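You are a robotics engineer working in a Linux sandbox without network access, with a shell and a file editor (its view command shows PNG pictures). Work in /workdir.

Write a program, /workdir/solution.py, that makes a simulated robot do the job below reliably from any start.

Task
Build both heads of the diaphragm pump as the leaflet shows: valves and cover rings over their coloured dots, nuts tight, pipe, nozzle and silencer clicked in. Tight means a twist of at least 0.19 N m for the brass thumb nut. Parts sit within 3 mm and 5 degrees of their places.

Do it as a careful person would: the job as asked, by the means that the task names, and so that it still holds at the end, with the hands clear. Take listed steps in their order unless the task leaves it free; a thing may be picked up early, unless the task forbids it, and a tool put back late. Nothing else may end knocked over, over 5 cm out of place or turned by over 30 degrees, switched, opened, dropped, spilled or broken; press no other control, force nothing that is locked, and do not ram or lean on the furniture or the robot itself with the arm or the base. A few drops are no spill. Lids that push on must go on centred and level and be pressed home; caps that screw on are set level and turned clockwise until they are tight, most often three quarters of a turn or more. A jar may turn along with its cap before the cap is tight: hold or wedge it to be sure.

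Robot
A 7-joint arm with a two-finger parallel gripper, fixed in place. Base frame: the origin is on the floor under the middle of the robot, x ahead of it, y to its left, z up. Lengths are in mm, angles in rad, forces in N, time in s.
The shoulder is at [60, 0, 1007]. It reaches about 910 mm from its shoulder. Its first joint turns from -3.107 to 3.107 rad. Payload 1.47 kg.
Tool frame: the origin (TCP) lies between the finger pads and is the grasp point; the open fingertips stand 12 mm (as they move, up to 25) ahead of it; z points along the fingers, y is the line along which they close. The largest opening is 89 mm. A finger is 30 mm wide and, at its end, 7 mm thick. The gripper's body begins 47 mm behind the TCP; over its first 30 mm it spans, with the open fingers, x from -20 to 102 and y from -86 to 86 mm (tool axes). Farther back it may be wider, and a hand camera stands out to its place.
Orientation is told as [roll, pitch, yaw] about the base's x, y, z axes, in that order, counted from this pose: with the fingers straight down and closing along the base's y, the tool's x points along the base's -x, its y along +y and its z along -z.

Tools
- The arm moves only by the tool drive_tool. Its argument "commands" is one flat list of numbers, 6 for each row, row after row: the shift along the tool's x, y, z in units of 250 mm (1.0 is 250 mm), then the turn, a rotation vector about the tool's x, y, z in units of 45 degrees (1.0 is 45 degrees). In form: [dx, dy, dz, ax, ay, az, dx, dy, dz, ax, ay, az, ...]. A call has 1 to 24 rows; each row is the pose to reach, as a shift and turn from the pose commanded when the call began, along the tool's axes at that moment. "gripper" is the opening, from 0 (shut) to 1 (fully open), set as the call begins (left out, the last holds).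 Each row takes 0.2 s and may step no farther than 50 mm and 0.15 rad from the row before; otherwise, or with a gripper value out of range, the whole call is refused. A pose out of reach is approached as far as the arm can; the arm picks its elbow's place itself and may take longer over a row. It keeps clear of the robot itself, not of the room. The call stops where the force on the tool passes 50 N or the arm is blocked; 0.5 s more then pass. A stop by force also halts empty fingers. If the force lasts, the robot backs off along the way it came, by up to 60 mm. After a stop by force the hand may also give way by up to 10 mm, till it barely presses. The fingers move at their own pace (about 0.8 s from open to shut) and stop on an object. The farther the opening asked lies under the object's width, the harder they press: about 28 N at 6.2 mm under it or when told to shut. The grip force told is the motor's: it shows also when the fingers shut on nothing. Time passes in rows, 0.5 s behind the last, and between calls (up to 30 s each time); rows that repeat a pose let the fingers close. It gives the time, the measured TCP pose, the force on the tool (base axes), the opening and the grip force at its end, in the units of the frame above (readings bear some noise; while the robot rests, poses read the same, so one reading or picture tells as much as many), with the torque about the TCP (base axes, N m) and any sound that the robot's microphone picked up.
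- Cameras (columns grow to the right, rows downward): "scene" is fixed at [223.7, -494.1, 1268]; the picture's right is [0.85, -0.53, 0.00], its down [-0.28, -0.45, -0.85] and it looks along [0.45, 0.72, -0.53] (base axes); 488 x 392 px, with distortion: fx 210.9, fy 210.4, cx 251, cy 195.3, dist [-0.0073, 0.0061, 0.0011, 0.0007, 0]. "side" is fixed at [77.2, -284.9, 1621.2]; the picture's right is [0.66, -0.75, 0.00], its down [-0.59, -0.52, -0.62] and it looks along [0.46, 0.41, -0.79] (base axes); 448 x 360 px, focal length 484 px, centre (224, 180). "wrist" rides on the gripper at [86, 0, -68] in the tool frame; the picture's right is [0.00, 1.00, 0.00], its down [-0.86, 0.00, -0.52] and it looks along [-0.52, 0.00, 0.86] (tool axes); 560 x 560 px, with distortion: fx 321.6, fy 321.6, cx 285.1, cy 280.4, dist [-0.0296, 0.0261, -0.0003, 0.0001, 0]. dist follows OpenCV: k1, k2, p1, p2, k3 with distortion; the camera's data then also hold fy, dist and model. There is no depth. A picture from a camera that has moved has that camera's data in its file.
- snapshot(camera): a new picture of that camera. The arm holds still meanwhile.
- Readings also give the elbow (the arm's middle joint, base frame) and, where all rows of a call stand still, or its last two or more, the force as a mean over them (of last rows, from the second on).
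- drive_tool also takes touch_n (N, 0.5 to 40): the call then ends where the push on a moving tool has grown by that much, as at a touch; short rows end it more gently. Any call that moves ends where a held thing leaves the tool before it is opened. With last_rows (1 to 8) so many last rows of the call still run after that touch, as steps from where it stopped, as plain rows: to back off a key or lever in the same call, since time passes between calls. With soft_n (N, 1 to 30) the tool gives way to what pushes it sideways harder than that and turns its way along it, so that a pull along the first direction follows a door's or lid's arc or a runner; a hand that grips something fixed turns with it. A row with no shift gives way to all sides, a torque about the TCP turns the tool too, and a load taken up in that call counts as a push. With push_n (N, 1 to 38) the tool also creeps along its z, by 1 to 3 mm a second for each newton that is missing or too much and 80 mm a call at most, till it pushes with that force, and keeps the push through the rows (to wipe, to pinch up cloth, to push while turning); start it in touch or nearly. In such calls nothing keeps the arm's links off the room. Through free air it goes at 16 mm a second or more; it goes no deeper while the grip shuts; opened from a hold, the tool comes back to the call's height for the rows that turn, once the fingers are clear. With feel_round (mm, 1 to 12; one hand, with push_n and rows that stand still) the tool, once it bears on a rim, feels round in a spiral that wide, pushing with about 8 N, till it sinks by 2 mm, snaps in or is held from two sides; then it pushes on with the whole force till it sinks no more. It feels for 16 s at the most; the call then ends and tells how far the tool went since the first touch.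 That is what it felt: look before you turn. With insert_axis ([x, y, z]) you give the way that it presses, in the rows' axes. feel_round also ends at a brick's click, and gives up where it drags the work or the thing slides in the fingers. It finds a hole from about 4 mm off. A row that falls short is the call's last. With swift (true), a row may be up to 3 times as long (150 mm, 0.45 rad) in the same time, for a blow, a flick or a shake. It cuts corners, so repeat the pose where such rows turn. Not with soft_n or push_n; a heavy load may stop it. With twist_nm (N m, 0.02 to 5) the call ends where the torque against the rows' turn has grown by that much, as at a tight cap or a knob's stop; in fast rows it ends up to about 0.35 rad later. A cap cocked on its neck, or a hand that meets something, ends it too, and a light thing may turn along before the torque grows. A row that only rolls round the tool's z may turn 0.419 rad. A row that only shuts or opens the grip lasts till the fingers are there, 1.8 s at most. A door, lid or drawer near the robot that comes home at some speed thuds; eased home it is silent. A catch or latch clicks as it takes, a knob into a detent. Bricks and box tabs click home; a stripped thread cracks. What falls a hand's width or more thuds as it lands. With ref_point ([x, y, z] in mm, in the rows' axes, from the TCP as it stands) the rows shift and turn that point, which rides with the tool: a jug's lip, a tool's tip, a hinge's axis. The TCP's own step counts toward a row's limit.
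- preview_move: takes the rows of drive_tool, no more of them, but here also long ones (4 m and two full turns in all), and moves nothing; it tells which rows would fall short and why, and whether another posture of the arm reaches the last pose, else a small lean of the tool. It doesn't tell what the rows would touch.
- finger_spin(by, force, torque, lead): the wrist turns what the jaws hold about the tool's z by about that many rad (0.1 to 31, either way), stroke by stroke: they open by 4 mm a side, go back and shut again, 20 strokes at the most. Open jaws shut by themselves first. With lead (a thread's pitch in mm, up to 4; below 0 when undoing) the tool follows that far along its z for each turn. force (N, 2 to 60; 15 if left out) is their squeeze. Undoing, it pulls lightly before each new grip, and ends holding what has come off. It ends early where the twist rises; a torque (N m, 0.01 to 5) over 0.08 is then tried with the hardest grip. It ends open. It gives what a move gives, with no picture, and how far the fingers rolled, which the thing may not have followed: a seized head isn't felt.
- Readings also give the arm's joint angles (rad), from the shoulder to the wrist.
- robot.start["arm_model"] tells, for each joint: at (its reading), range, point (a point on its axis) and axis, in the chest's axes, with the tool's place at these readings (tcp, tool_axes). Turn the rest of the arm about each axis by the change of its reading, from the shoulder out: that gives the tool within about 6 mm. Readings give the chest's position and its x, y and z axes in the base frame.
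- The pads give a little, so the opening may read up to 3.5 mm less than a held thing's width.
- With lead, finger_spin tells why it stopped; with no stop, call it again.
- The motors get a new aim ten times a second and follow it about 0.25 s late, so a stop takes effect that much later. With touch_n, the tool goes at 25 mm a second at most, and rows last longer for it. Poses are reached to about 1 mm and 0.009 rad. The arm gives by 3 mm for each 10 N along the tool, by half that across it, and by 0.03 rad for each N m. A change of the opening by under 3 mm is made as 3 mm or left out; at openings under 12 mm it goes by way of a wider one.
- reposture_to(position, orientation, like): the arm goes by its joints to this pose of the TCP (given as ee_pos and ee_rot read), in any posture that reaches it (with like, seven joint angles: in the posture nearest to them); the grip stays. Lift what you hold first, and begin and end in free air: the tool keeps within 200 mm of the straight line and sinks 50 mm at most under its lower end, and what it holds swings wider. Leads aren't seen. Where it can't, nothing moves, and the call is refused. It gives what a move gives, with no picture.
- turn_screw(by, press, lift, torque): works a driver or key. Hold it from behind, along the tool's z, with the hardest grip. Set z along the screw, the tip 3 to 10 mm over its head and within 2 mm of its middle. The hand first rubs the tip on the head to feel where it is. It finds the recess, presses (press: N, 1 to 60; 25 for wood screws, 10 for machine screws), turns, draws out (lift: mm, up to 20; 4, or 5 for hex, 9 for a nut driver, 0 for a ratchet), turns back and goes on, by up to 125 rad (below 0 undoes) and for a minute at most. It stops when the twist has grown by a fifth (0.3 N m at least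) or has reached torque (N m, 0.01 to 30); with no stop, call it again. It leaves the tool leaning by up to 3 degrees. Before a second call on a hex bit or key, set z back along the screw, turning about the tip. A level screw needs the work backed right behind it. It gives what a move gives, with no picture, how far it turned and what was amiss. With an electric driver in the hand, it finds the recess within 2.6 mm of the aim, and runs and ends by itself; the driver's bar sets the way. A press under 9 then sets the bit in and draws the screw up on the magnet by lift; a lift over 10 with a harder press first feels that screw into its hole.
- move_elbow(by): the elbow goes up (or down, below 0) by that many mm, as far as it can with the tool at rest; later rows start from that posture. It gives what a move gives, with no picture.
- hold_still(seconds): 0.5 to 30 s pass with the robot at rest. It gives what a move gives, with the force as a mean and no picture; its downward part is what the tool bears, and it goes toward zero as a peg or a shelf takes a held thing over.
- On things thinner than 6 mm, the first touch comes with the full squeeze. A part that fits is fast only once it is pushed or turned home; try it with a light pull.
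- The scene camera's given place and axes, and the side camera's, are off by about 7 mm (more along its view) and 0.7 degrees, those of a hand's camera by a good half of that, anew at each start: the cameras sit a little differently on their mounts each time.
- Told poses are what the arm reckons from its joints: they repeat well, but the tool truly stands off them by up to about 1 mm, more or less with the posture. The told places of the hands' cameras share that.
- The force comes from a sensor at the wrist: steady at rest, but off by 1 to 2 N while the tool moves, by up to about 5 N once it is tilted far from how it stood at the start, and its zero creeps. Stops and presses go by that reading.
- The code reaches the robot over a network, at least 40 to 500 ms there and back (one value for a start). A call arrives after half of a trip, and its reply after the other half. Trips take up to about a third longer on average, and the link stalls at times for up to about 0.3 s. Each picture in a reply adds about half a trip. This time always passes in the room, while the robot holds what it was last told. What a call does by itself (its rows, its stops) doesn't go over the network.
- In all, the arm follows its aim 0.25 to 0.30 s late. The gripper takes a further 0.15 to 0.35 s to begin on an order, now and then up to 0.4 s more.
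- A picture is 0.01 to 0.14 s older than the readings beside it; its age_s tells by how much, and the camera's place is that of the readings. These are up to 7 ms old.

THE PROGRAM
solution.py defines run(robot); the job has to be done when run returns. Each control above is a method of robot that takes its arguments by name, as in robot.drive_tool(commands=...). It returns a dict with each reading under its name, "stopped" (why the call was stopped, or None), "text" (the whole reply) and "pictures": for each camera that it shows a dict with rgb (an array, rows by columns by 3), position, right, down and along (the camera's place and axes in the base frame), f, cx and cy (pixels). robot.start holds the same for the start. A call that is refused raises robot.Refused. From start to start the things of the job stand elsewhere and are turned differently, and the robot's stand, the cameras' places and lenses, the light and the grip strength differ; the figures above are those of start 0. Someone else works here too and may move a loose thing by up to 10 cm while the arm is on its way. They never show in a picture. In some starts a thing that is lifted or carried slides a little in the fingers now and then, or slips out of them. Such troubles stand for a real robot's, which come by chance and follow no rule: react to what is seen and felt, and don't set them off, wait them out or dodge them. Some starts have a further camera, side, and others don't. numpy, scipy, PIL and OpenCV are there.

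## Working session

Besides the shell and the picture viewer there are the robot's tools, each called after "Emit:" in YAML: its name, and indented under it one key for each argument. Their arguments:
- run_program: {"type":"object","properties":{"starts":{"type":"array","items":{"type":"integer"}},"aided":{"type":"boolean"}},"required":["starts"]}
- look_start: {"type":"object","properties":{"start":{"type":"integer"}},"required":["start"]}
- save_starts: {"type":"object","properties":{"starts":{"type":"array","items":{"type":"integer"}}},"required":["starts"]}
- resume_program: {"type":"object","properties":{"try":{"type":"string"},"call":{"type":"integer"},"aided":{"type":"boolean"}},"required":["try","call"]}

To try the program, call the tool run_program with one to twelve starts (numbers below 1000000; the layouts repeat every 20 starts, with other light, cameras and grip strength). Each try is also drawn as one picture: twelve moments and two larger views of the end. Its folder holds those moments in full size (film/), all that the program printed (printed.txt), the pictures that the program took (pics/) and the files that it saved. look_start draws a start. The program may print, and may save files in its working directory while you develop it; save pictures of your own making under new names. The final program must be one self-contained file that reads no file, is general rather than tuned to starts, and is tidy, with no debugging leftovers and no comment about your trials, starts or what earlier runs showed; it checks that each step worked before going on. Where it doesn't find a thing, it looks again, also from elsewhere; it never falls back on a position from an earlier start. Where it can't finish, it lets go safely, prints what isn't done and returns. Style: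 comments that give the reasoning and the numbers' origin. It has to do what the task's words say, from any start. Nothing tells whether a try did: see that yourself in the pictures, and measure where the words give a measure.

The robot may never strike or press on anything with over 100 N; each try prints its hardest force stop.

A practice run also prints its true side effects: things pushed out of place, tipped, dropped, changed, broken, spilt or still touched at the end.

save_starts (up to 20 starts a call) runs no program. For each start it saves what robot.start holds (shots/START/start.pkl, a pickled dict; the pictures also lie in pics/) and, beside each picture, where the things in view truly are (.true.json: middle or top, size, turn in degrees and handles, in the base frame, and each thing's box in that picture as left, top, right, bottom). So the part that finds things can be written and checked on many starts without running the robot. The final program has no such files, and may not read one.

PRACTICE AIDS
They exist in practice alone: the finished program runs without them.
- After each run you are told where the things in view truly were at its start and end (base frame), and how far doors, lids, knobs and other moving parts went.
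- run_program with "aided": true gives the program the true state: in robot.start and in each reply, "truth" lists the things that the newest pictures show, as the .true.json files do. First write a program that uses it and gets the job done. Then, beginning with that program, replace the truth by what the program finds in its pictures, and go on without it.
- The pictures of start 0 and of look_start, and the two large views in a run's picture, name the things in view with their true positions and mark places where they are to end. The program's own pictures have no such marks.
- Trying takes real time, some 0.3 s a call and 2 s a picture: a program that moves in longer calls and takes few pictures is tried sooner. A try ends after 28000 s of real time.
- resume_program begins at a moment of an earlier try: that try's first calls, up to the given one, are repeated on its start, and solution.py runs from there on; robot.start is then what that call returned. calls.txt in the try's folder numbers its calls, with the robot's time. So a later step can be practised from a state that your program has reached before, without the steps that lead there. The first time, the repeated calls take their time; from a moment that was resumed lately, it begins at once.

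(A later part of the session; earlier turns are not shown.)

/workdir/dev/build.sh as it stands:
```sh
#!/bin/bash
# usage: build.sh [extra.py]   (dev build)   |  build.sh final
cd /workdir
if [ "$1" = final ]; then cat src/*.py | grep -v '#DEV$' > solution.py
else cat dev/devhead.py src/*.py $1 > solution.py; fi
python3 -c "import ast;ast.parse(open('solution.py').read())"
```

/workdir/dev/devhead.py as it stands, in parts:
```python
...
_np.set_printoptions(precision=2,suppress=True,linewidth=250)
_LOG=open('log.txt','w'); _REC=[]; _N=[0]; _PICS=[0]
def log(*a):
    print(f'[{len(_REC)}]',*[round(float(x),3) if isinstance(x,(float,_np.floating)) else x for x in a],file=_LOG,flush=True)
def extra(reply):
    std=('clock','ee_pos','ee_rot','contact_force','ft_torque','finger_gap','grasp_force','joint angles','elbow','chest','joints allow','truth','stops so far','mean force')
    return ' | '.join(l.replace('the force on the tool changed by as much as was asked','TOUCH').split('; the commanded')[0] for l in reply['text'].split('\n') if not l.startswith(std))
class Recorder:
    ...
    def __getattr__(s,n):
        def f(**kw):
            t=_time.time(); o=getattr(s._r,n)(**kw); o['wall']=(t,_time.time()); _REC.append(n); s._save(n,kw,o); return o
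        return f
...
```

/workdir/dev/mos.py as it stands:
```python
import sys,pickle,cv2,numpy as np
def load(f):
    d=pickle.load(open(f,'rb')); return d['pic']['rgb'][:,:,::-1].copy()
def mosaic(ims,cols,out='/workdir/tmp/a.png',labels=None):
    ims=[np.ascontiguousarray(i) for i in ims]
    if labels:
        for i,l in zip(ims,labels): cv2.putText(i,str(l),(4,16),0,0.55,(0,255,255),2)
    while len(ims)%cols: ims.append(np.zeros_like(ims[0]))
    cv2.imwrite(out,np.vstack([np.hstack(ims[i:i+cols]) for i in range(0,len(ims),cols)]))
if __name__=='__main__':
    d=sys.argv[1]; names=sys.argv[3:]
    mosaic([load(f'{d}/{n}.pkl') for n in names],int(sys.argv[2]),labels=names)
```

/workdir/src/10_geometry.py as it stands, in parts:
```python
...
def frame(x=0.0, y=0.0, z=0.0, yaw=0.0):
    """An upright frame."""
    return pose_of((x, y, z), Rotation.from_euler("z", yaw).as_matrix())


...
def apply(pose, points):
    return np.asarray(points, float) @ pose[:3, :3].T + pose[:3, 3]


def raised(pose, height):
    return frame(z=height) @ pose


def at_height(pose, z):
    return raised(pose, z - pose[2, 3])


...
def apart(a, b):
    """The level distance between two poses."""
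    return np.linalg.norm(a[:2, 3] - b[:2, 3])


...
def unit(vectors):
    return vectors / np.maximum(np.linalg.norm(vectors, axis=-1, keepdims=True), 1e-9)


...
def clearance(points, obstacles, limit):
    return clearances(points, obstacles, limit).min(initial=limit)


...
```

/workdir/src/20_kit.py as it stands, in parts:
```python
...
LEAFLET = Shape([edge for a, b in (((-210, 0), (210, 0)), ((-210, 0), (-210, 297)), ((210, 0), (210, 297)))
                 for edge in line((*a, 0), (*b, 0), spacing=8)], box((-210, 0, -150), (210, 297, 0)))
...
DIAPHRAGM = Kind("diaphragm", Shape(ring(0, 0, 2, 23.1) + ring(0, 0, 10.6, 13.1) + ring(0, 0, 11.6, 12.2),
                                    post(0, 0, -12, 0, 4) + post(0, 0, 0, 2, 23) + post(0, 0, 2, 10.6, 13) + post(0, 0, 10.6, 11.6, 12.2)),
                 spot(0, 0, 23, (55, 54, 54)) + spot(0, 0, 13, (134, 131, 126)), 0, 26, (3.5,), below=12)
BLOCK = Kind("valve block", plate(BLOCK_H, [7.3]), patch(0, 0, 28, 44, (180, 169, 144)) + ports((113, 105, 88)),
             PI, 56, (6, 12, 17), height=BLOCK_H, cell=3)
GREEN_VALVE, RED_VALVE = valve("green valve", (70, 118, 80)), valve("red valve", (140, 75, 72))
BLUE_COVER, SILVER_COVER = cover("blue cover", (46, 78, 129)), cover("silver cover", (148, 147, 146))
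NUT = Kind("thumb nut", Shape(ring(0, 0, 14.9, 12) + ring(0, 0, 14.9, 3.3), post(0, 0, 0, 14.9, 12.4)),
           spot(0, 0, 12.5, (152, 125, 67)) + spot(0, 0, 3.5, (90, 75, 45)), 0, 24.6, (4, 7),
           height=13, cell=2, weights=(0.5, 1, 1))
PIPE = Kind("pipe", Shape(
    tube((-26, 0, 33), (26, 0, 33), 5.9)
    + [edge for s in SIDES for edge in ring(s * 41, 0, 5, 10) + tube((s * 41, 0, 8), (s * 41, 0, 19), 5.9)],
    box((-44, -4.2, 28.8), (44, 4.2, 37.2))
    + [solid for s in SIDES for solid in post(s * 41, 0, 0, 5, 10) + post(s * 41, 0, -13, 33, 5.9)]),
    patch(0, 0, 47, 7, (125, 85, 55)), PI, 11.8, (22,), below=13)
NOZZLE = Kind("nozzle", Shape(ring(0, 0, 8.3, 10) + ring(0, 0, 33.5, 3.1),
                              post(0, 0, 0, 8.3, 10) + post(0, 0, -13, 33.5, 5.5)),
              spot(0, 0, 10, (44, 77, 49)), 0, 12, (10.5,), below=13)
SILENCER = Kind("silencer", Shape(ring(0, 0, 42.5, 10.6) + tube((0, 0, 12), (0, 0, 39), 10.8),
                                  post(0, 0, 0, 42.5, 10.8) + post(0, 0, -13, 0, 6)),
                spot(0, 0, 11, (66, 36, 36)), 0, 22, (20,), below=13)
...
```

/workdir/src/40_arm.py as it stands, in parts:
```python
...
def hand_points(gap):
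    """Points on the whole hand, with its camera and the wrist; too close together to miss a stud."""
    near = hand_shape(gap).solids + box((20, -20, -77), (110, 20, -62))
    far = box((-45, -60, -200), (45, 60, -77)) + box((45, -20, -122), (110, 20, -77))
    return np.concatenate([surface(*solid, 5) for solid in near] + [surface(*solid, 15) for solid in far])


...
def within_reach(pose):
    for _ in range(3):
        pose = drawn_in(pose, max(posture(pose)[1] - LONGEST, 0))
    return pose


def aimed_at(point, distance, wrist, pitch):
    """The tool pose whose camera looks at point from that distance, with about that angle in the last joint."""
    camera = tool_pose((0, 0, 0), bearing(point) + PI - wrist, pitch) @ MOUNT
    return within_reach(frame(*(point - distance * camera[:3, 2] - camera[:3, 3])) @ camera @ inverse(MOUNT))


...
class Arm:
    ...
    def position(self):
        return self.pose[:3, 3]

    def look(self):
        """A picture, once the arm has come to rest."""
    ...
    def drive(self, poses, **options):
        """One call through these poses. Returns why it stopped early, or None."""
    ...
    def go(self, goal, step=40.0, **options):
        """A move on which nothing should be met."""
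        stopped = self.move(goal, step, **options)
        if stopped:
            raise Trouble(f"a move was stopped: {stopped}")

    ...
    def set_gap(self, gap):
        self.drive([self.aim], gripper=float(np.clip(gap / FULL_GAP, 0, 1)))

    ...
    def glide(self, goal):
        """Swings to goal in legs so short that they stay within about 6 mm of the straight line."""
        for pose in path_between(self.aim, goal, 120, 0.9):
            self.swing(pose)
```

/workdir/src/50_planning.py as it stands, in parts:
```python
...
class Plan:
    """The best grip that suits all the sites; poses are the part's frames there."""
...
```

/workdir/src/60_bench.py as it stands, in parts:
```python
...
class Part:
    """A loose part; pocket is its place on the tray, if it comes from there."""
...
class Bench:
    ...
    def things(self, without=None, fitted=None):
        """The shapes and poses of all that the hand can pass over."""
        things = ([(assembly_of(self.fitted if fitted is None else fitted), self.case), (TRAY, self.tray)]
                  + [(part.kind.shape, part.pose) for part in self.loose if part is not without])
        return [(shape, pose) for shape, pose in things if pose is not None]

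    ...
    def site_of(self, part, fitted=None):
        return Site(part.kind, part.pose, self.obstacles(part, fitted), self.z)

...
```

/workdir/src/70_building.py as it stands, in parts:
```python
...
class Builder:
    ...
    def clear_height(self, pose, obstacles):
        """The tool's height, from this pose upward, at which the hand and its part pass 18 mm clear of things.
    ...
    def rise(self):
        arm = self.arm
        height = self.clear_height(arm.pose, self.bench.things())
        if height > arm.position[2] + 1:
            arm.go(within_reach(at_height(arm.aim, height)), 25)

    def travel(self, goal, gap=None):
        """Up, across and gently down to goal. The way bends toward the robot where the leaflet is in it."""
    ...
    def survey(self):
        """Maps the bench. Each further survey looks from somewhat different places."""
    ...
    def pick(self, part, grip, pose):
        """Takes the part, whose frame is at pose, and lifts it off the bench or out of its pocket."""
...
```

```bash
cd /workdir && cat src/70*
```

```text
# ---------------------------------------------------------------------------
# Building the pump
# ---------------------------------------------------------------------------

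# Where the camera looks down from: distance from the shoulder, bearing in
# degrees and the last joint's angle. Near the robot the hand is turned
# sideways, so that the fingers don't hide the bench's front edge.
SURVEY = [(400, 62, 1.3), (310, 22, 1.3), (310, -12, -1.3), (400, -42, -1.3),
          (610, -28, 0), (610, -3, 0), (610, 22, 0), (610, 47, 0)]
SURVEY_HEIGHT = 470.0
# Views of the crankcase from all round: distance, the last joint's angle and pitch.
CALIBRATION = [(260, -1.6, 0.54), (230, -1.9, -0.1), (230, 0, 0), (240, 1.9, -0.1), (230, 1.6, 0.5)]
NUT_TORQUE = 0.25               # N m: a third over what the task calls tight
SNAP_FORCE = 47.0               # N: push fits take up to 45, and the arm stops at 50
MOST_TROUBLES = 12


class Builder:
    def __init__(self, robot):
        self.robot, self.arm, self.bench = robot, Arm(robot), Bench()
        self.part, self.held = None, None       # the part in the fingers, and its pose in the tool frame
        self.surveys, self.free_force = 0, np.zeros(3)

    # -- Getting about ------------------------------------------------------

    def clear_height(self, pose, obstacles):
        """The tool's height, from this pose upward, at which the hand and its part pass 18 mm clear of things.

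        An empty hand keeps over the pump. A part is carried low, so that it wouldn't fall
        far, but higher than any loose part, since those may have been moved.
        """
        points = apply(pose, hand_points(round(self.arm.gap)))
        floor = assembly_of(self.bench.fitted).top + 20
        if self.part:
            points = np.vstack([points, apply(pose @ self.held, self.part.kind.shape.skin)])
            floor = COVER_H + 10
        lift = max(self.bench.z + floor - points[:, 2].min(), 0)
        while clearance(points + (0, 0, lift), obstacles, 18) < 18:
            lift += 15
        return pose[2, 3] + lift

    def rise(self):
        arm = self.arm
        height = self.clear_height(arm.pose, self.bench.things())
        if height > arm.position[2] + 1:
            arm.go(within_reach(at_height(arm.aim, height)), 25)

    def travel(self, goal, gap=None):
        """Up, across and gently down to goal. The way bends toward the robot where the leaflet is in it."""
        arm, things = self.arm, self.bench.things()
        self.rise()
        if gap:
            arm.set_gap(gap)
        level = arm.position[2] if self.part else self.clear_height(at_height(arm.pose, 0), things)
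        corners = [at_height(pose, level) for pose in (arm.aim, goal)]
        leaflets = [(LEAFLET, pose) for pose in self.bench.leaflets]
        if any(clearance(apply(pose, hand_points(round(arm.gap))), leaflets, 15) < 15
               for pose in path_between(*corners, 30)[:-1]):
            corners[1:1] = [drawn_in(pose, max(radius_of(pose) - 480, 0)) for pose in corners]
        for last, corner in zip(corners, corners[1:]):
            for pose in path_between(last, corner, 15):
                height = self.clear_height(at_height(pose, level), things)
                if height > level + 1:
                    if apart(arm.aim, last) > 5 or np.abs(arm.aim - last)[:3, :3].max() > 0.05:
                        arm.glide(within_reach(at_height(last, level)))
                    arm.go(within_reach(at_height(last, height)), 25)
                last, level = pose, max(level, height)
            arm.glide(within_reach(at_height(corner, level)))
        arm.go(goal, 20, touch_n=LIGHT_TOUCH + 1.5)

    # -- Looking ------------------------------------------------------------

    def survey(self):
        """Maps the bench. Each further survey looks from somewhat different places."""
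        arm, bench = self.arm, self.bench
        nearer, turn = ((0, 0), (45, 9), (-25, -9))[self.surveys % 3]
        self.surveys += 1
        poses = []
        for radius, degrees, wrist in SURVEY:
            angle = np.radians(degrees + turn)
            point = np.r_[SHOULDER[:2] + (radius - nearer) * np.array([np.cos(angle), np.sin(angle)]), bench.z]
            poses.append(aimed_at(point, SURVEY_HEIGHT, wrist, 0.54))
        arm.go(within_reach(raised(arm.pose, max(poses[0][2, 3] - arm.position[2], 0))))
        arm.set_gap(0)
        views = []
        for pose in poses:
            arm.swing(pose)
            views.append(arm.look())
        if bench.case is None:
            self.calibrate(views)
        bench.find_case(views)
        bench.find_rest(views)
        check_map(self)  #DEV

    def calibrate(self, survey_views):
        """Measures the wrist camera's mount and the bench's height on the crankcase."""
        arm, bench = self.arm, self.bench
        for guess in bench.case_guesses(survey_views):
            correction, case, share = calibrate(survey_views, guess, np.eye(4), 1)
            log("   case?", guess[:2, 3], np.degrees(yaw_of(guess)), share, correction[:3, 3])  #DEV
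            if share > 0.6:
                break
        else:
            raise Trouble("the crankcase was not found")
        arm.set_gap(FULL_GAP)
        views = []
        for distance, wrist, pitch in CALIBRATION:
            arm.glide(aimed_at(case[:3, 3] + (0, 0, 80), distance, wrist, pitch))
            views.append(arm.look())
        correction, case, share = calibrate(views, case, correction, 20)
        log("calibrated", correction[:3, 3], case[:3, 3], np.degrees(yaw_of(case)), share)  #DEV
        if share < 0.6:
            raise Trouble("the camera could not be calibrated")
        arm.correction, bench.z, bench.case = correction, case[2, 3], frame(*case[:3, 3], yaw_of(case))
        for view in survey_views:
            view.camera = view.told @ correction

    # -- Taking and leaving -------------------------------------------------

    def pick(self, part, grip, pose):
        """Takes the part, whose frame is at pose, and lifts it off the bench or out of its pocket."""
        arm, kind = self.arm, part.kind
        others, turn = self.bench.obstacles(part), 0.05 if kind.period else 0
        depth = kind.shape.top - apply(grip.tool, (0, 0, tip_reach(kind.width)))[2]
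        self.travel(raised(pose @ grip.tool, depth + 25), grip.opening)
        views = [arm.look()]
        seen = Fit(views, kind.shape, pose, [4, 4, 0, 0, 0, turn], others, reaches=(12, 7, 4, 2, 1.5))
        log("seen", kind.name, seen.step * DEG, seen.share, seen.count, "grip", np.round(tool_angles(grip.tool), 2), grip.opening)  #DEV
        if seen.share < 0.5:
            overlay(views[0], [(kind.shape, seen.pose, others)], "unseen")  #DEV
            self.bench.doubtful.append(pose)
            raise Trouble(f"the {kind.name} is no longer where it was seen")
        grasp = seen.pose @ grip.tool
        arm.go(raised(grasp, depth + 8), 5, touch_n=LIGHT_TOUCH)
        arm.go(grasp, 4, touch_n=LIGHT_TOUCH)
        # Two views from different heights tell the part's height, which one alone would mix up with its x.
        views.append(arm.look())
        seen = Fit(views, kind.shape, seen.pose, [1, 1, 0.7, 0, 0, turn], others)
        arm.set_gap(0)
        log("gripped", seen.step * DEG, seen.share, arm.gap, arm.force)  #DEV
        if not -3.5 < arm.gap - kind.width < 3.5:
            raise Trouble(f"the fingers missed the {kind.name}")
        closed = Fit([arm.look()], kind.shape, seen.pose, [1, 2, 0, 0, 0, turn], others)
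        log("closed", closed.step * DEG, closed.share)  #DEV
        self.part, self.held, part.pose = part, inverse(arm.pose) @ closed.pose, closed.pose
        self.bench.loose.remove(part)
        arm.go(raised(arm.aim, kind.below + 6), 4)

    def let_go(self):
        """Opens just enough to draw back, and rises till the part can be seen."""
        kind, self.part = self.part.kind, None
        self.arm.set_gap(kind.release)
        self.arm.go(raised(self.arm.aim, 45), 10)

    def put_down(self, pose):
        """Stands the held part on the bench or in its pocket."""
        arm, part = self.arm, self.part
        goal = pose @ inverse(self.held)
        self.travel(raised(goal, part.kind.below + 15))
        if part.pocket is None:
            arm.move(raised(goal, -2), 1, touch_n=LIGHT_TOUCH)
        else:
            self.lower_into(goal, part.kind.below, 0)
        part.pose = frame(*(arm.pose @ self.held)[:2, 3], pose[2, 3], yaw_of(pose))
        self.bench.loose.append(part)
        self.let_go()

    def move_aside(self, part):
        plan = self.bench.plan_aside(part)
        log("ASIDE", part.kind.name, part.pose[:2, 3], plan.poses[1][:2, 3], plan.cost)  #DEV
        self.pick(part, plan.grip, plan.poses[0])
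        self.put_down(plan.poses[1])

    # -- Fitting ------------------------------------------------------------

    def aim(self, seat, turned):
        """Measures the held part and its seat in one picture. Returns the tool's pose with the part seated."""
        bench, kind = self.bench, seat.kind
        view = self.arm.look()
        # If the part has slid, it has gone along the fingers or tipped about the line between the pads.
        pads = inverse(self.held)
        in_hand = max((Fit([view], kind.shape, view.tool @ frame(z=slide) @ self.held,
                           [0.2, 0.2, 2, 0.002, 0.02, 0.004], pivot=pads) for slide in (0, 3, 6, 9)),
                      key=lambda fit: fit.share)
        log("in hand", (inverse(view.tool) @ in_hand.pose - self.held)[:3, 3], in_hand.step[3:] * 57.3, in_hand.share, in_hand.count)  #DEV
        if in_hand.share < 0.4:
            overlay(view, [(kind.shape, in_hand.pose, ())], "askew")  #DEV
            raise Trouble(f"the {kind.name} hangs askew in the fingers")
        self.held = inverse(view.tool) @ in_hand.pose
        target = self.measure_seat(view, seat, [(kind.shape, in_hand.pose)])
        return target @ turned @ inverse(self.held)

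    def measure_seat(self, view, seat, others):
        """The seat's pose. Blocks and covers have 0.7 mm of play on the studs, so their holes are measured too."""
        bench = self.bench
        whole = Fit([view], assembly_of(bench.fitted), bench.case, [3, 3, 0.7, 0, 0, 0.02], others,
                    reaches=(8, 5, 3, 2, 1.5))
        log("pump", whole.step * DEG, whole.share, whole.count)  #DEV
        if whole.share < 0.4:
            overlay(view, [(assembly_of(bench.fitted), whole.pose, others)], "nocase")  #DEV
            raise Trouble("the crankcase is no longer where it was seen")
        origins, spread = [], [0.6, 0.6, 0, 0, 0, 0.004]
        for guide in seat.guides:
            rest = assembly_of(other for other in bench.fitted if other is not guide)
            fit = Fit([view], guide.kind.shape, whole.pose @ guide.pose, spread, [(rest, whole.pose), *others],
                      reaches=(3, 2, 1.5))
            origins.append(apply(fit.pose, seat.offset - guide.offset))
            log("guide", fit.step * DEG, fit.share, fit.count)  #DEV
        if not seat.guides:
            rest = [(other.kind.shape, whole.pose @ other.pose) for other in bench.fitted]
            whole = Fit([view], CASE, whole.pose, spread, rest + list(others), reaches=(3, 2, 1.5))
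            origins.append(apply(whole.pose, seat.offset))
            log("guide", whole.step * DEG, whole.share, whole.count)  #DEV
        return frame(*np.mean(origins, axis=0), yaw_of(whole.pose))

    def lower_into(self, goal, entry, rest):
        """Feeds the held part into its guide, till it stands about rest mm over goal. Returns how far it does."""
        arm = self.arm

        def height():
            return arm.position[2] - goal[2, 3]

        arm.go(raised(goal, entry + 3), 4, touch_n=LIGHT_TOUCH)
        self.free_force = arm.force
        arm.move(raised(goal, entry - 4), 0.7, touch_n=LIGHT_TOUCH)
        log("entered", arm.position - goal[:3, 3], arm.force - self.free_force)  #DEV
        if not arm.reply["stopped"]:
            if height() > 20:
                arm.move(raised(goal, 15), 3, touch_n=8)
            arm.move(raised(goal, rest - 4), 1, touch_n=6)
            log("lowered", arm.position - goal[:3, 3], arm.force - self.free_force)  #DEV
        if height() > rest + 2:
            down = arm.pose[:3, :3].T @ [0, 0, -1]
            arm.drive([arm.aim] * 3, push_n=8, feel_round=3, insert_axis=down.tolist())
            log("felt", arm.position - goal[:3, 3], arm.force - self.free_force)  #DEV
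        return height()

    def press(self, limit, travel):
        """Pushes down harder and harder, up to limit N or travel mm. Returns whether something snapped.

        The arm bows outward under load, so the aim gives way to the side force.
        """
        arm, lowest = self.arm, self.arm.position[2] - travel
        snapped = False
        for _ in range(40):
            push = arm.force - self.free_force
            if snapped or push[2] > limit - 1 or arm.position[2] < lowest:
                break
            stopped = arm.shift([*GIVE[:2] * push[:2], -min(1.3, GIVE[2] * (limit - push[2]))])
            snapped = "snap" in str(arm.reply.get("heard"))
            if stopped:
                break
        log("pressed", snapped, arm.position[2] - lowest - travel, arm.force - self.free_force)  #DEV
        self.relax()
        return snapped

    def relax(self):
        """Takes the load off the hand, so that it doesn't jump when it opens."""
        for _ in range(4):
            push = self.arm.force - self.free_force
            if np.linalg.norm(push) < 3:
                return
            self.arm.shift(0.9 * GIVE * push)

    def press_from_above(self, pose, top, places):
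        """Clicks in a part that the pads would slide down on: the shut fingers press on its top."""
        arm = self.arm
        arm.set_gap(0)
        for x in places:
            touching = pose_of(apply(pose, (x, 0, top)), arm.pose[:3, :3]) @ frame(z=-tip_reach(0))
            arm.go(raised(touching, 6), 5, touch_n=LIGHT_TOUCH)
            self.free_force = arm.force
            arm.move(raised(touching, -4), 1, touch_n=LIGHT_TOUCH)
            snapped = self.press(SNAP_FORCE, 6)
            arm.go(raised(touching, 25), 10)
            if snapped:
                return True
        return False

    def tighten(self):
        """Spins the nut down its 1 mm thread; about six turns take it to the cover."""
        for _ in range(5):
            stopped = self.arm.note(self.robot.finger_spin(by=20, force=25, torque=NUT_TORQUE, lead=1.0))
            log("spin", self.arm.position, extra(self.arm.reply))  #DEV
            if stopped:
                return "torque" in stopped
        return False

    def check_seated(self, seat):
        """Measures the part where the fingers have left it. Returns its height over the seat."""
        view = self.arm.look()
        target = self.measure_seat(view, seat, [(seat.kind.shape, self.bench.case @ seat.pose)])
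        others = [(assembly_of(self.bench.fitted), target @ inverse(seat.pose))]
        fit = max((Fit([view], seat.kind.shape, raised(target, lift), [0.4, 0.4, 3, 0, 0, 0.005], others)
                   for lift in (0, 4, 8)), key=lambda fit: fit.share)
        height = fit.pose[2, 3] - target[2, 3]
        log("SEATED", seat.kind.name, fit.step[:2], height, fit.share, fit.count)  #DEV
        if fit.share < 0.5 or abs(height) > 2: overlay(view, [(seat.kind.shape, fit.pose, others)], "seated")  #DEV
        return height if fit.share > 0.4 else np.inf

    def fit_part(self, part, plan):
        arm, kind, seat = self.arm, part.kind, plan.sites[1].seat
        log("PART", kind.name, seat.offset, plan.cost, arm.reply["clock"])  #DEV
        self.pick(part, plan.grip, plan.poses[0])
        turned = inverse(plan.sites[1].pose) @ plan.poses[1]
        rest = {NUT: 5.5, PIPE: 1, SILENCER: 1}.get(kind, 0)
        hover = raised(plan.poses[1] @ inverse(self.held), seat.entry + 20)
        self.travel(hover)
        for _ in range(3):
            goal = self.aim(seat, turned)
            height = self.lower_into(goal, seat.entry, rest)
            if height > rest + 2:
                self.press(16, height)
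                height = arm.position[2] - goal[2, 3]
            if height < (9 if kind is NOZZLE else rest + 2):
                break
            log("RETRY", height)  #DEV
            arm.go(raised(arm.pose, seat.entry + 3 - height), 4)
            arm.go(hover, 10, touch_n=8)
        else:
            raise Trouble(f"the {kind.name} would not go in")
        is_fast = True
        if kind is NUT:
            self.relax()
            is_fast = self.tighten() if not SKIP_NUTS else True
        elif kind in (PIPE, NOZZLE, SILENCER):
            # The fingertips bear on the nozzle's flange; on the others they slip at about 22 N.
            is_fast = self.press(SNAP_FORCE if kind is NOZZLE else 17, height + 4)
        else:
            self.relax()
        self.let_go()
        if not is_fast and kind in (PIPE, SILENCER):
            top, places = (38.9, (0, -28, 28)) if kind is PIPE else (44, (0, 0))
            is_fast = self.press_from_above(goal @ self.held, top, places)
            arm.set_gap(kind.release + 20)
            arm.go(raised(goal, 45), 10)
        height = self.check_seated(seat)
        if kind is NUT and SKIP_NUTS: height = 0  #DEV
        if not is_fast or abs(height) > (5 if kind is PIPE else 2.5):
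            raise Trouble(f"the {kind.name} is not home")
        self.bench.fitted.append(seat)

    # -- The whole job ------------------------------------------------------

    def do_next(self):
        """One move: makes room, or fits the next part."""
        bench = self.bench
        part, plan = bench.crowded_part() if not bench.fitted else None, None
        if part is None:
            part, plan = bench.choose(next(seats for seats in (bench.open_seats([step]) for step in bench.steps) if seats))
        if plan:
            self.fit_part(part, plan)
        else:
            self.move_aside(part)

    def free_the_hand(self):
        """After a trouble: a part that is still held goes back to where it came from."""
        if self.part and abs(self.arm.gap - self.part.kind.width) < 3.5:
            self.put_down(self.part.pose)
        self.part = None

    def build(self):
        troubles, is_mapped = 0, False
        while self.bench.open_seats(self.bench.steps) and troubles < MOST_TROUBLES:
            try:
                if not is_mapped:
                    self.free_the_hand()
                    self.survey()
                    is_mapped = True
                self.do_next()
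            except (Trouble, self.robot.Refused) as trouble:
                print(f"Trouble: {trouble}. Looking again.")
                log("TROUBLE", trouble)  #DEV
                overlay(self.arm.look(), [], "trouble")  #DEV
                if len(self.bench.fitted) == getattr(self, "last", -1) and troubles >= self.mark + 2: break  #DEV
                if len(self.bench.fitted) != getattr(self, "last", -1): self.last, self.mark = len(self.bench.fitted), troubles  #DEV
                troubles, is_mapped = troubles + 1, False
        self.rise()
        for seat in self.bench.open_seats(self.bench.steps):
            print(f"Not done: the {seat.kind.name} at x = {seat.offset[0]:.0f}, y = {seat.offset[1]:.0f} on the crankcase")


def run(robot):
    robot = Recorder(robot)  #DEV
    Builder(robot).build()
```

```bash
cd /workdir && dev/build.sh && cat dev/truth.py dev/off.py dev/v.py && ls runs | tail -30 && ls shots | head -30 && python3 -c "
import json,glob
f=sorted(glob.glob('shots/0/pics/*.true.json'))
print(f)
for t in json.load(open(f[0])): print(t)
" | cut -c1-330
```

```text
import json,glob,numpy as np
def truth(s):
    T={}
    for f in glob.glob(f'/workdir/shots/{s}/pics/*.true.json'):
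        for t in json.load(open(f))['things']:
            T[(t['name'],tuple(t['centre']))]=t
    return list(T.values())
def world(s,G):
    frame=G['frame']; out=[]
    for t in truth(s%20):
        n=t['name']; x,y,_=t['centre']; p=frame(x,y,720,np.radians(t['yaw']))
        if 'pump' in n: out.append(('case',p@frame(0,-50)))
        elif 'pipe' in n: out.append(('tray',p@frame(-21,27)))
        elif 'diaph' in n: continue
        else: out.append(({'cream':'block','blue':'blue','silver':'silver','green':'green','red':'red','brass':'nut'}[n.split()[0]],p))
    return out
import glob,pickle,sys,os,cv2,numpy as np
np.set_printoptions(precision=2,suppress=True,linewidth=200)
sys.path.insert(0,'/workdir/dev')
from mos import mosaic
def log(*a): pass
def extra(r): return ''
def overlay(*a,**k): pass
for _f in sorted(glob.glob('/workdir/src/*.py')): exec(compile(open(_f).read(),_f,'exec'))
def rundir(n): return glob.glob(f'/workdir/runs/{int(n):03d}_*')[0]
def loadrec(n):
    out=[]; f=open(rundir(n)+'/rec.pkl','rb')
    while True:
        try: out.append(pickle.load(f))
        except EOFError: return out
def picof(rec,i):
    p=dict(rec[i][2]['pictures']['wrist']); p['rgb']=cv2.imdecode(p['rgb'],1); return p
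def viewof(rec,i,corr=np.eye(4)):
    j=i
    while 'finger_gap' not in rec[j][2]: j-=1
    return View(picof(rec,i),rec[j][2]['finger_gap'],corr)
def draw(view,items,k=3,box=None,size=None):
    im=cv2.resize(view.rgb.astype('uint8')[:,:,::-1],None,fx=k,fy=k,interpolation=cv2.INTER_CUBIC)
    for it in items:
        for u in view.edges_of(*it)[1]: cv2.circle(im,tuple(int(a) for a in (u+.5)*k),1,(255,0,255),-1)
    if box: x,y,w=[int(k*b) for b in box]; im=im[max(y,0):y+w,max(x,0):x+w]
    return cv2.resize(im,(size,size),interpolation=cv2.INTER_AREA) if size else im
D=np.array([1,1,1,57.3,57.3,57.3])
def loadrun(d):
    out=[]; f=open(glob.glob('/workdir/runs/'+d)[0]+'/rec.pkl','rb')
    while True:
        try: out.append(pickle.load(f))
        except EOFError: return out
def survey_views(s):
    rec=loadrun((f'0[01][09]_start{s}' if s<40 else f'015_start{s}')); return [viewof(rec,i) for i,r in enumerate(rec) if r[0]=='snapshot']
import sys; sys.path.insert(0,'/workdir/dev')
from off import *
# usage: v.py out cols size run:call:x,y,w ...
ims=[];recs={}
cols,size=int(sys.argv[1]),int(sys.argv[2])
for a in sys.argv[3:]:
    p=a.split(':'); r=p[0]
    if r not in recs: recs[r]=loadrun(r)
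    rec=recs[r]; i=int(p[1])
    while rec[i][0]!='snapshot': i-=1
    im=picof(rec,i)['rgb'][:,:,::-1]
    if len(p)>2: x,y,w=map(int,p[2].split(',')); im=im[y:y+w,x:x+w]
    im=cv2.resize(im,(size,size),interpolation=cv2.INTER_CUBIC); cv2.putText(im,f'{r[-3:]}:{i}',(3,14),0,0.5,(0,255,255),1); ims.append(im)
while len(ims)%cols: ims.append(ims[0]*0)
cv2.imwrite('/workdir/tmp/a.png',np.vstack([np.hstack(ims[i:i+cols]) for i in range(0,len(ims),cols)]))
009_start26
009_start27
009_start28
009_start29
010_start30
010_start31
010_start32
010_start33
010_start34
010_start35
010_start36
010_start37
010_start38
010_start39
011_start25
012_start1
013_start1
014_start1
015_start41
015_start49
015_start56
015_start58
016_start61
016_start69
016_start73
016_start78
017_start66
017_start72
017_start76
017_start78
0
1
10
11
12
13
14
15
16
17
18
19
2
3
4
5
6
7
8
9
['shots/0/pics/000_scene.true.json', 'shots/0/pics/000_side.true.json', 'shots/0/pics/000_wrist.true.json']
time_s
things
```

```bash
cd /workdir && python3 -c "
import json,glob
f=sorted(glob.glob('shots/0/pics/*.true.json'))
for t in json.load(open(f[0]))['things']: print(t)
" | cut -c1-260; ls runs/017_start72 | head; cat runs/017_start72/printed.txt | head; ls pics | tail -5
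```

```text
{'name': 'pump crankcase', 'centre': [574.0, 88.0, 784.0], 'size': [176.0, 192.0, 128.0], 'yaw': -117.0, 'tilt': 0, 'foot_top_z': [720.0, 848.0], 'box': [223, 190, 272, 238]}
{'name': 'black diaphragm', 'centre': [592.0, 447.0, 736.0], 'size': [46.0, 46.0, 23.0], 'yaw': -79.0, 'tilt': 0, 'foot_top_z': [725.0, 748.0], 'box': [210, 181, 219, 186]}
{'name': 'cream valve block', 'centre': [450.0, -75.0, 732.0], 'size': [56.0, 88.0, 24.0], 'yaw': -90.0, 'tilt': 0, 'foot_top_z': [720.0, 744.0], 'box': [226, 247, 257, 274]}
{'name': 'green check valve', 'centre': [694.0, 314.0, 730.0], 'size': [14.0, 14.0, 20.0], 'yaw': -173.0, 'tilt': 0, 'foot_top_z': [720.0, 740.0]}
{'name': 'red check valve', 'centre': [681.0, 260.0, 730.0], 'size': [14.0, 14.0, 20.0], 'yaw': 150.0, 'tilt': 0, 'foot_top_z': [720.0, 740.0]}
{'name': 'blue head cover', 'centre': [630.0, -175.0, 734.0], 'size': [56.0, 88.0, 28.0], 'yaw': -85.0, 'tilt': 0, 'foot_top_z': [720.0, 748.0], 'box': [287, 242, 318, 270]}
{'name': 'black diaphragm', 'centre': [603.0, 384.0, 736.0], 'size': [46.0, 46.0, 23.0], 'yaw': -79.0, 'tilt': 0, 'foot_top_z': [725.0, 748.0], 'box': [217, 185, 226, 190]}
{'name': 'cream valve block', 'centre': [491.0, -172.0, 732.0], 'size': [56.0, 88.0, 24.0], 'yaw': -17.0, 'tilt': 0, 'foot_top_z': [720.0, 744.0], 'box': [257, 259, 283, 291]}
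{'name': 'green check valve', 'centre': [386.0, 187.0, 730.0], 'size': [14.0, 14.0, 20.0], 'yaw': 161.0, 'tilt': 0, 'foot_top_z': [720.0, 740.0]}
{'name': 'red check valve', 'centre': [470.0, 352.0, 730.0], 'size': [14.0, 14.0, 20.0], 'yaw': 2.0, 'tilt': 0, 'foot_top_z': [720.0, 740.0]}
{'name': 'silver head cover', 'centre': [580.0, -75.0, 734.0], 'size': [56.0, 88.0, 28.0], 'yaw': -90.0, 'tilt': 0, 'foot_top_z': [720.0, 748.0], 'box': [258, 232, 287, 256]}
{'name': 'brass thumb nut', 'centre': [379.0, 10.0, 727.0], 'size': [25.0, 25.0, 15.0], 'yaw': -87.0, 'tilt': 0, 'foot_top_z': [720.0, 735.0], 'box': [208, 249, 215, 257]}
{'name': 'brass thumb nut', 'centre': [495.0, 534.0, 727.0], 'size': [25.0, 25.0, 15.0], 'yaw': 54.0, 'tilt': 0, 'foot_top_z': [720.0, 735.0]}
{'name': 'brass thumb nut', 'centre': [468.0, 289.0, 727.0], 'size': [25.0, 25.0, 15.0], 'yaw': 30.0, 'tilt': 0, 'foot_top_z': [720.0, 735.0], 'box': [202, 204, 207, 209]}
{'name': 'brass thumb nut', 'centre': [745.0, 449.0, 727.0], 'size': [25.0, 25.0, 15.0], 'yaw': 21.0, 'tilt': 0, 'foot_top_z': [720.0, 735.0]}
{'name': 'copper bridge pipe', 'centre': [553.0, 355.0, 751.0], 'size': [102.0, 20.0, 53.0], 'yaw': -79.0, 'tilt': 0, 'foot_top_z': [724.0, 777.0], 'box': [209, 185, 222, 198]}
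calls.txt
film
film.png
log.txt
o0383_trouble.jpg
o0416_unseen.jpg
o0418_trouble.jpg
o0450_unseen.jpg
o0452_trouble.jpg
pics
Trouble: a move was stopped: the held thing left the tool; the commanded pose is now the measured one. Looking again.
Trouble: the green valve is no longer where it was seen. Looking again.
Trouble: the green valve is no longer where it was seen. Looking again.
Not done: the green valve at x = -69, y = 0 on the crankcase
Not done: the blue cover at x = -55, y = 0 on the crankcase
Not done: the silver cover at x = 55, y = 0 on the crankcase
Not done: the thumb nut at x = -55, y = -36 on the crankcase
Not done: the thumb nut at x = -55, y = 36 on the crankcase
Not done: the thumb nut at x = 55, y = -36 on the crankcase
Not done: the thumb nut at x = 55, y = 36 on the crankcase
```

View /workdir/start0/pics/000_side.png

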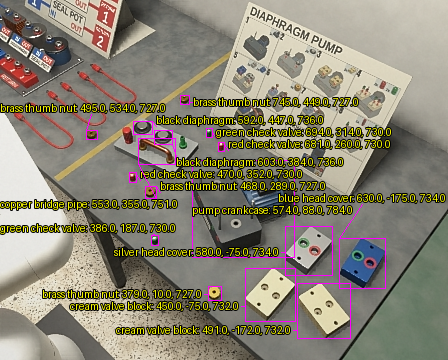

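```bash
cd /workdir && cat > dev/x_drop.py <<'E'

NAMES={DIAPHRAGM:'diaphragm',BLOCK:'block',GREEN_VALVE:'green check',RED_VALVE:'red check',BLUE_COVER:'blue head',SILVER_COVER:'silver head',NUT:'nut',PIPE:'pipe',NOZZLE:'nozzle',SILENCER:'silencer'}
def run(robot):
    robot=Recorder(robot); b=Builder(robot); arm,bench=b.arm,b.bench
    b.survey()
    rng=np.random.default_rng(int(abs(bench.case[0,3])))
    order=[NOZZLE,SILENCER,PIPE,DIAPHRAGM,GREEN_VALVE,RED_VALVE,NUT,BLUE_COVER,BLOCK]
    parts=sorted([p for p in bench.loose if p.kind in order],key=lambda p:order.index(p.kind))[:-1]
    def shot():
        v=arm.look(); return _LAST[0].get('truth',[])
    for part in parts:
        kind=part.kind
        try:
            plan=Plan([bench.site_of(part)])
            if not plan.grip: log('no grip',kind.name); continue
            p0=part.pose.copy()
            b.pick(part,plan.grip,plan.poses[0])
            way=unit((bench.case[:3,3]-p0[:3,3])*[1,1,0])
            far=apart(bench.case,p0)
            d=min(rng.choice([0,50,110]),max(far-220,0))
            b.rise()
            up=rng.choice([0,0,40]) if kind.width<50 else 70
            if d or up: b.travel(raised(frame(*(way*d))@arm.aim,max(up,b.clear_height(frame(*(way*d))@arm.aim,bench.things())-arm.position[2])))
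            speed=rng.choice([0,12,20]) if far>200 else 0
            low=(arm.pose@b.held)[2,3]-kind.below-bench.z; at=(arm.pose@b.held)[:3,3]
            arm.drive([frame(*(way*speed*i))@arm.aim for i in (1,2,3)],gripper=min(1,(kind.width+8)/89))
            b.part=None
            log('DROP',kind.name,'from',p0[:2,3],'at',at,'height',low,'speed',speed*5,extra(arm.reply))
            arm.go(within_reach(at_height(arm.aim,bench.z+190)))
            arm.set_gap(89)
            spot=np.r_[at[:2]+way[:2]*speed*2,bench.z]
            arm.glide(aimed_at(spot,330,0,0.54))
            known=[q.pose for q in bench.loose if q.kind is kind]
            t=[t for t in shot() if NAMES[kind] in t['name'] and all(np.linalg.norm(np.array(t['centre'][:2])-q[:2,3])>6 for q in known)]
            if not t: log('LOST',kind.name); continue
            t=min(t,key=lambda t:np.linalg.norm(np.array(t['centre'])-spot))
            log('LANDED',kind.name,np.linalg.norm(np.array(t['centre'][:2])-at[:2]),t)
            c=np.array(t['centre'],float)
            if c[2]<700: continue
            for dist,wrist,pitch in ((230,0,0.54),(240,1.9,0),(240,-1.9,0)):
                goal=aimed_at(c,dist,wrist,pitch)
                goal=at_height(goal,b.clear_height(goal,bench.things()))
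                if clearance(apply(goal,hand_points(89)),[(LEAFLET,q) for q in bench.leaflets],20)<20: continue
                b.travel(goal)
                tt=[u for u in shot() if NAMES[kind] in u['name']]
                log('VIEW',kind.name,min(tt,key=lambda u:np.linalg.norm(np.array(u['centre'])-c)) if tt else None)
            q=Part(kind,frame(c[0],c[1],t['foot_top_z'][0],np.radians(t['yaw']))); bench.loose.append(q)
        except (Trouble,robot.Refused) as e:
            log('TROUBLE',e); b.part=None
            arm.set_gap(kind.width+10); arm.go(within_reach(at_height(arm.pose,bench.z+190)))
    try: b.survey()
    except Trouble as e: log('TROUBLE',e)
E
sed -i 's/^_LOG=open/_LAST=[None]; _LOG=open/; s/_REC.append(n); s._save/_LAST[0]=o; _REC.append(n); s._save/' dev/devhead.py && dev/build.sh dev/x_drop.py
```

```text
(no output)
```

Emit:
run_program:
  starts: [102,105,107,111]
  aided: true

```text
start 102: the program crashed; ended at 70 s after 50 calls; force stops 0; side effects: none; picture: runs/018_start102/film.png
truly, at the start (base frame, mm): pump crankcase middle [539.0, -12.0, 784.0], turned -91.0 degrees; black diaphragm middle [585.0, 286.0, 736.0], turned -89.0 degrees; cream valve block middle [379.0, -194.0, 732.0], turned -83.0 degrees; green check valve middle [333.0, 65.0, 730.0], turned 31.0 degrees; red check valve middle [372.0, 219.0, 730.0], turned -4.0 degrees; blue head cover middle [584.0, -328.0, 734.0], turned -119.0 degrees; black diaphragm middle [586.0, 222.0, 736.0], turned -89.0 degrees; cream valve block middle [406.0, -287.0, 732.0], turned 78.0 degrees; green check valve middle [314.0, -22.0, 730.0], turned 5.0 degrees; red check valve middle [388.0, 71.0, 730.0], turned -48.0 degrees; silver head cover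 middle [524.0, -218.0, 734.0], turned -75.0 degrees; brass thumb nut middle [358.0, 137.0, 727.0], turned 26.0 degrees; brass thumb nut middle [373.0, 262.0, 727.0], turned -121.0 degrees; brass thumb nut middle [368.0, -47.0, 727.0], turned 170.0 degrees; brass thumb nut middle [411.0, -111.0, 727.0], turned -18.0 degrees; copper bridge pipe middle [532.0, 202.0, 751.0], turned -89.0 degrees
truly, at the end (base frame, mm): pump crankcase middle [539.0, -12.0, 784.0], turned -91.0 degrees; black diaphragm middle [585.0, 286.0, 736.0], turned -89.0 degrees; cream valve block middle [379.0, -194.0, 732.0], turned -83.0 degrees; green check valve middle [333.0, 65.0, 730.0], turned 31.0 degrees; red check valve middle [372.0, 219.0, 730.0], turned -4.0 degrees; blue head cover middle [584.0, -328.0, 734.0], turned -119.0 degrees; black diaphragm middle [586.0, 222.0, 736.0], turned -89.0 degrees; cream valve block middle [406.0, -287.0, 732.0], turned 78.0 degrees; green check valve middle [314.0, -22.0, 730.0], turned 5.0 degrees; red check valve middle [388.0, 71.0, 730.0], turned -48.0 degrees; silver head cover middle [524.0, -218.0, 734.0], turned -75.0 degrees; brass thumb nut middle [358.0, 137.0, 727.0], turned 26.0 degrees; brass thumb nut middle [373.0, 262.0, 727.0], turned -121.0 degrees; brass thumb nut middle [368.0, -47.0, 727.0], turned 170.0 degrees; brass thumb nut middle [411.0, -111.0, 727.0], turned -18.0 degrees; copper bridge pipe middle [532.0, 202.0, 751.0], turned -89.0 degrees
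Traceback (most recent call last):
  File "solution.py", line 1525, in run
    b.survey()
    ~~~~~~~~^^
  File "solution.py", line 1226, in survey
    bench.find_case(views)
    ~~~~~~~~~~~~~~~^^^^^^^
  File "solution.py", line 1037, in find_case
    raise Trouble("the crankcase was not found")
<run_path>.Trouble: the crankcase was not found

start 105: the program ran to its end; ended at 612 s after 420 calls; force stops 0; side effects: none; picture: runs/018_start105/film.png
truly, at the start (base frame, mm): pump crankcase middle [600.0, 65.0, 784.0], turned -90.0 degrees; black diaphragm middle [651.0, 381.0, 736.0], turned -92.0 degrees; cream valve block middle [424.0, -47.0, 732.0], turned 142.0 degrees; green check valve middle [503.0, 244.0, 730.0], turned -130.0 degrees; red check valve middle [460.0, 51.0, 730.0], turned -105.0 degrees; blue head cover middle [601.0, -221.0, 734.0], turned -115.0 degrees; black diaphragm middle [649.0, 317.0, 736.0], turned -92.0 degrees; cream valve block middle [450.0, -169.0, 732.0], turned -61.0 degrees; green check valve middle [451.0, 337.0, 730.0], turned 26.0 degrees; red check valve middle [432.0, 103.0, 730.0], turned 113.0 degrees; silver head cover middle [608.0, -114.0, 734.0], turned -107.0 degrees; brass thumb nut middle [525.0, 193.0, 727.0], turned 147.0 degrees; brass thumb nut middle [486.0, 432.0, 727.0], turned 151.0 degrees; brass thumb nut middle [632.0, 463.0, 727.0], turned 151.0 degrees; brass thumb nut middle [404.0, 331.0, 727.0], turned 127.0 degrees; copper bridge pipe middle [594.0, 299.0, 751.0], turned -92.0 degrees
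truly, at the end (base frame, mm):

start 107: the program crashed; ended at 86 s after 49 calls; force stops 0; side effects: none; picture: runs/018_start107/film.png
truly, at the start (base frame, mm): pump crankcase middle [595.0, 77.0, 784.0], turned -101.0 degrees; black diaphragm middle [631.0, 441.0, 736.0], turned -94.0 degrees; cream valve block middle [443.0, -77.0, 732.0], turned -91.0 degrees; green check valve middle [511.0, 430.0, 730.0], turned 93.0 degrees; red check valve middle [620.0, 519.0, 730.0], turned 35.0 degrees; blue head cover middle [551.0, -152.0, 734.0], turned -82.0 degrees; black diaphragm middle [626.0, 377.0, 736.0], turned -94.0 degrees; cream valve block middle [435.0, -176.0, 732.0], turned 60.0 degrees; green check valve middle [376.0, 97.0, 730.0], turned -81.0 degrees; red check valve middle [431.0, 35.0, 730.0], turned -106.0 degrees; silver head cover middle [580.0, -75.0, 734.0], turned -90.0 degrees; brass thumb nut middle [469.0, 331.0, 727.0], turned 127.0 degrees; brass thumb nut middle [428.0, 123.0, 727.0], turned 58.0 degrees; brass thumb nut middle [579.0, 224.0, 727.0], turned 143.0 degrees; brass thumb nut middle [425.0, -9.0, 727.0], turned 40.0 degrees; copper bridge pipe middle [570.0, 361.0, 751.0], turned -94.0 degrees
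truly, at the end (base frame, mm): pump crankcase middle [595.0, 77.0, 784.0], turned -101.0 degrees; black diaphragm middle [631.0, 441.0, 736.0], turned -94.0 degrees; cream valve block middle [443.0, -77.0, 732.0], turned -91.0 degrees; green check valve middle [511.0, 430.0, 730.0], turned 93.0 degrees; red check valve middle [620.0, 519.0, 730.0], turned 35.0 degrees; blue head cover middle [551.0, -152.0, 734.0], turned -82.0 degrees; black diaphragm middle [626.0, 377.0, 736.0], turned -94.0 degrees; cream valve block middle [435.0, -176.0, 732.0], turned 60.0 degrees; green check valve middle [376.0, 97.0, 730.0], turned -81.0 degrees; red check valve middle [431.0, 35.0, 730.0], turned -106.0 degrees; silver head cover middle [580.0, -75.0, 734.0], turned -90.0 degrees; brass thumb nut middle [469.0, 331.0, 727.0], turned 127.0 degrees; brass thumb nut middle [428.0, 123.0, 727.0], turned 58.0 degrees; brass thumb nut middle [579.0, 224.0, 727.0], turned 143.0 degrees; brass thumb nut middle [425.0, -9.0, 727.0], turned 40.0 degrees; copper bridge pipe middle [570.0, 361.0, 751.0], turned -94.0 degrees
Traceback (most recent call last):
  File "solution.py", line 1525, in run
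    b.survey()
    ~~~~~~~~^^
  File "solution.py", line 1226, in survey
    bench.find_case(views)
    ~~~~~~~~~~~~~~~^^^^^^^
  File "solution.py", line 1037, in find_case
    raise Trouble("the crankcase was not found")
<run_path>.Trouble: the crankcase was not found

start 111: the program ran to its end; ended at 863 s after 601 calls; force stops 0; side effects: dp red0 on the floor; picture: runs/018_start111/film.png
truly, at the start (base frame, mm): pump crankcase middle [654.0, -40.0, 784.0], turned -6.0 degrees; black diaphragm middle [650.0, 251.0, 736.0], turned -90.0 degrees; cream valve block middle [482.0, -21.0, 732.0], turned 27.0 degrees; green check valve middle [532.0, 307.0, 730.0], turned -126.0 degrees; red check valve middle [442.0, 205.0, 730.0], turned 133.0 degrees; blue head cover middle [581.0, -311.0, 734.0], turned -108.0 degrees; black diaphragm middle [650.0, 187.0, 736.0], turned -90.0 degrees; cream valve block middle [460.0, -269.0, 732.0], turned -162.0 degrees; green check valve middle [452.0, 87.0, 730.0], turned -102.0 degrees; red check valve middle [746.0, 126.0, 730.0], turned 102.0 degrees; silver head cover middle [572.0, -195.0, 734.0], turned -87.0 degrees; brass thumb nut middle [631.0, 344.0, 727.0], turned -78.0 degrees; brass thumb nut middle [505.0, 160.0, 727.0], turned -160.0 degrees; brass thumb nut middle [528.0, 237.0, 727.0], turned 23.0 degrees; brass thumb nut middle [477.0, -112.0, 727.0], turned 34.0 degrees; copper bridge pipe middle [595.0, 168.0, 751.0], turned -90.0 degrees
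truly, at the end (base frame, mm):
```

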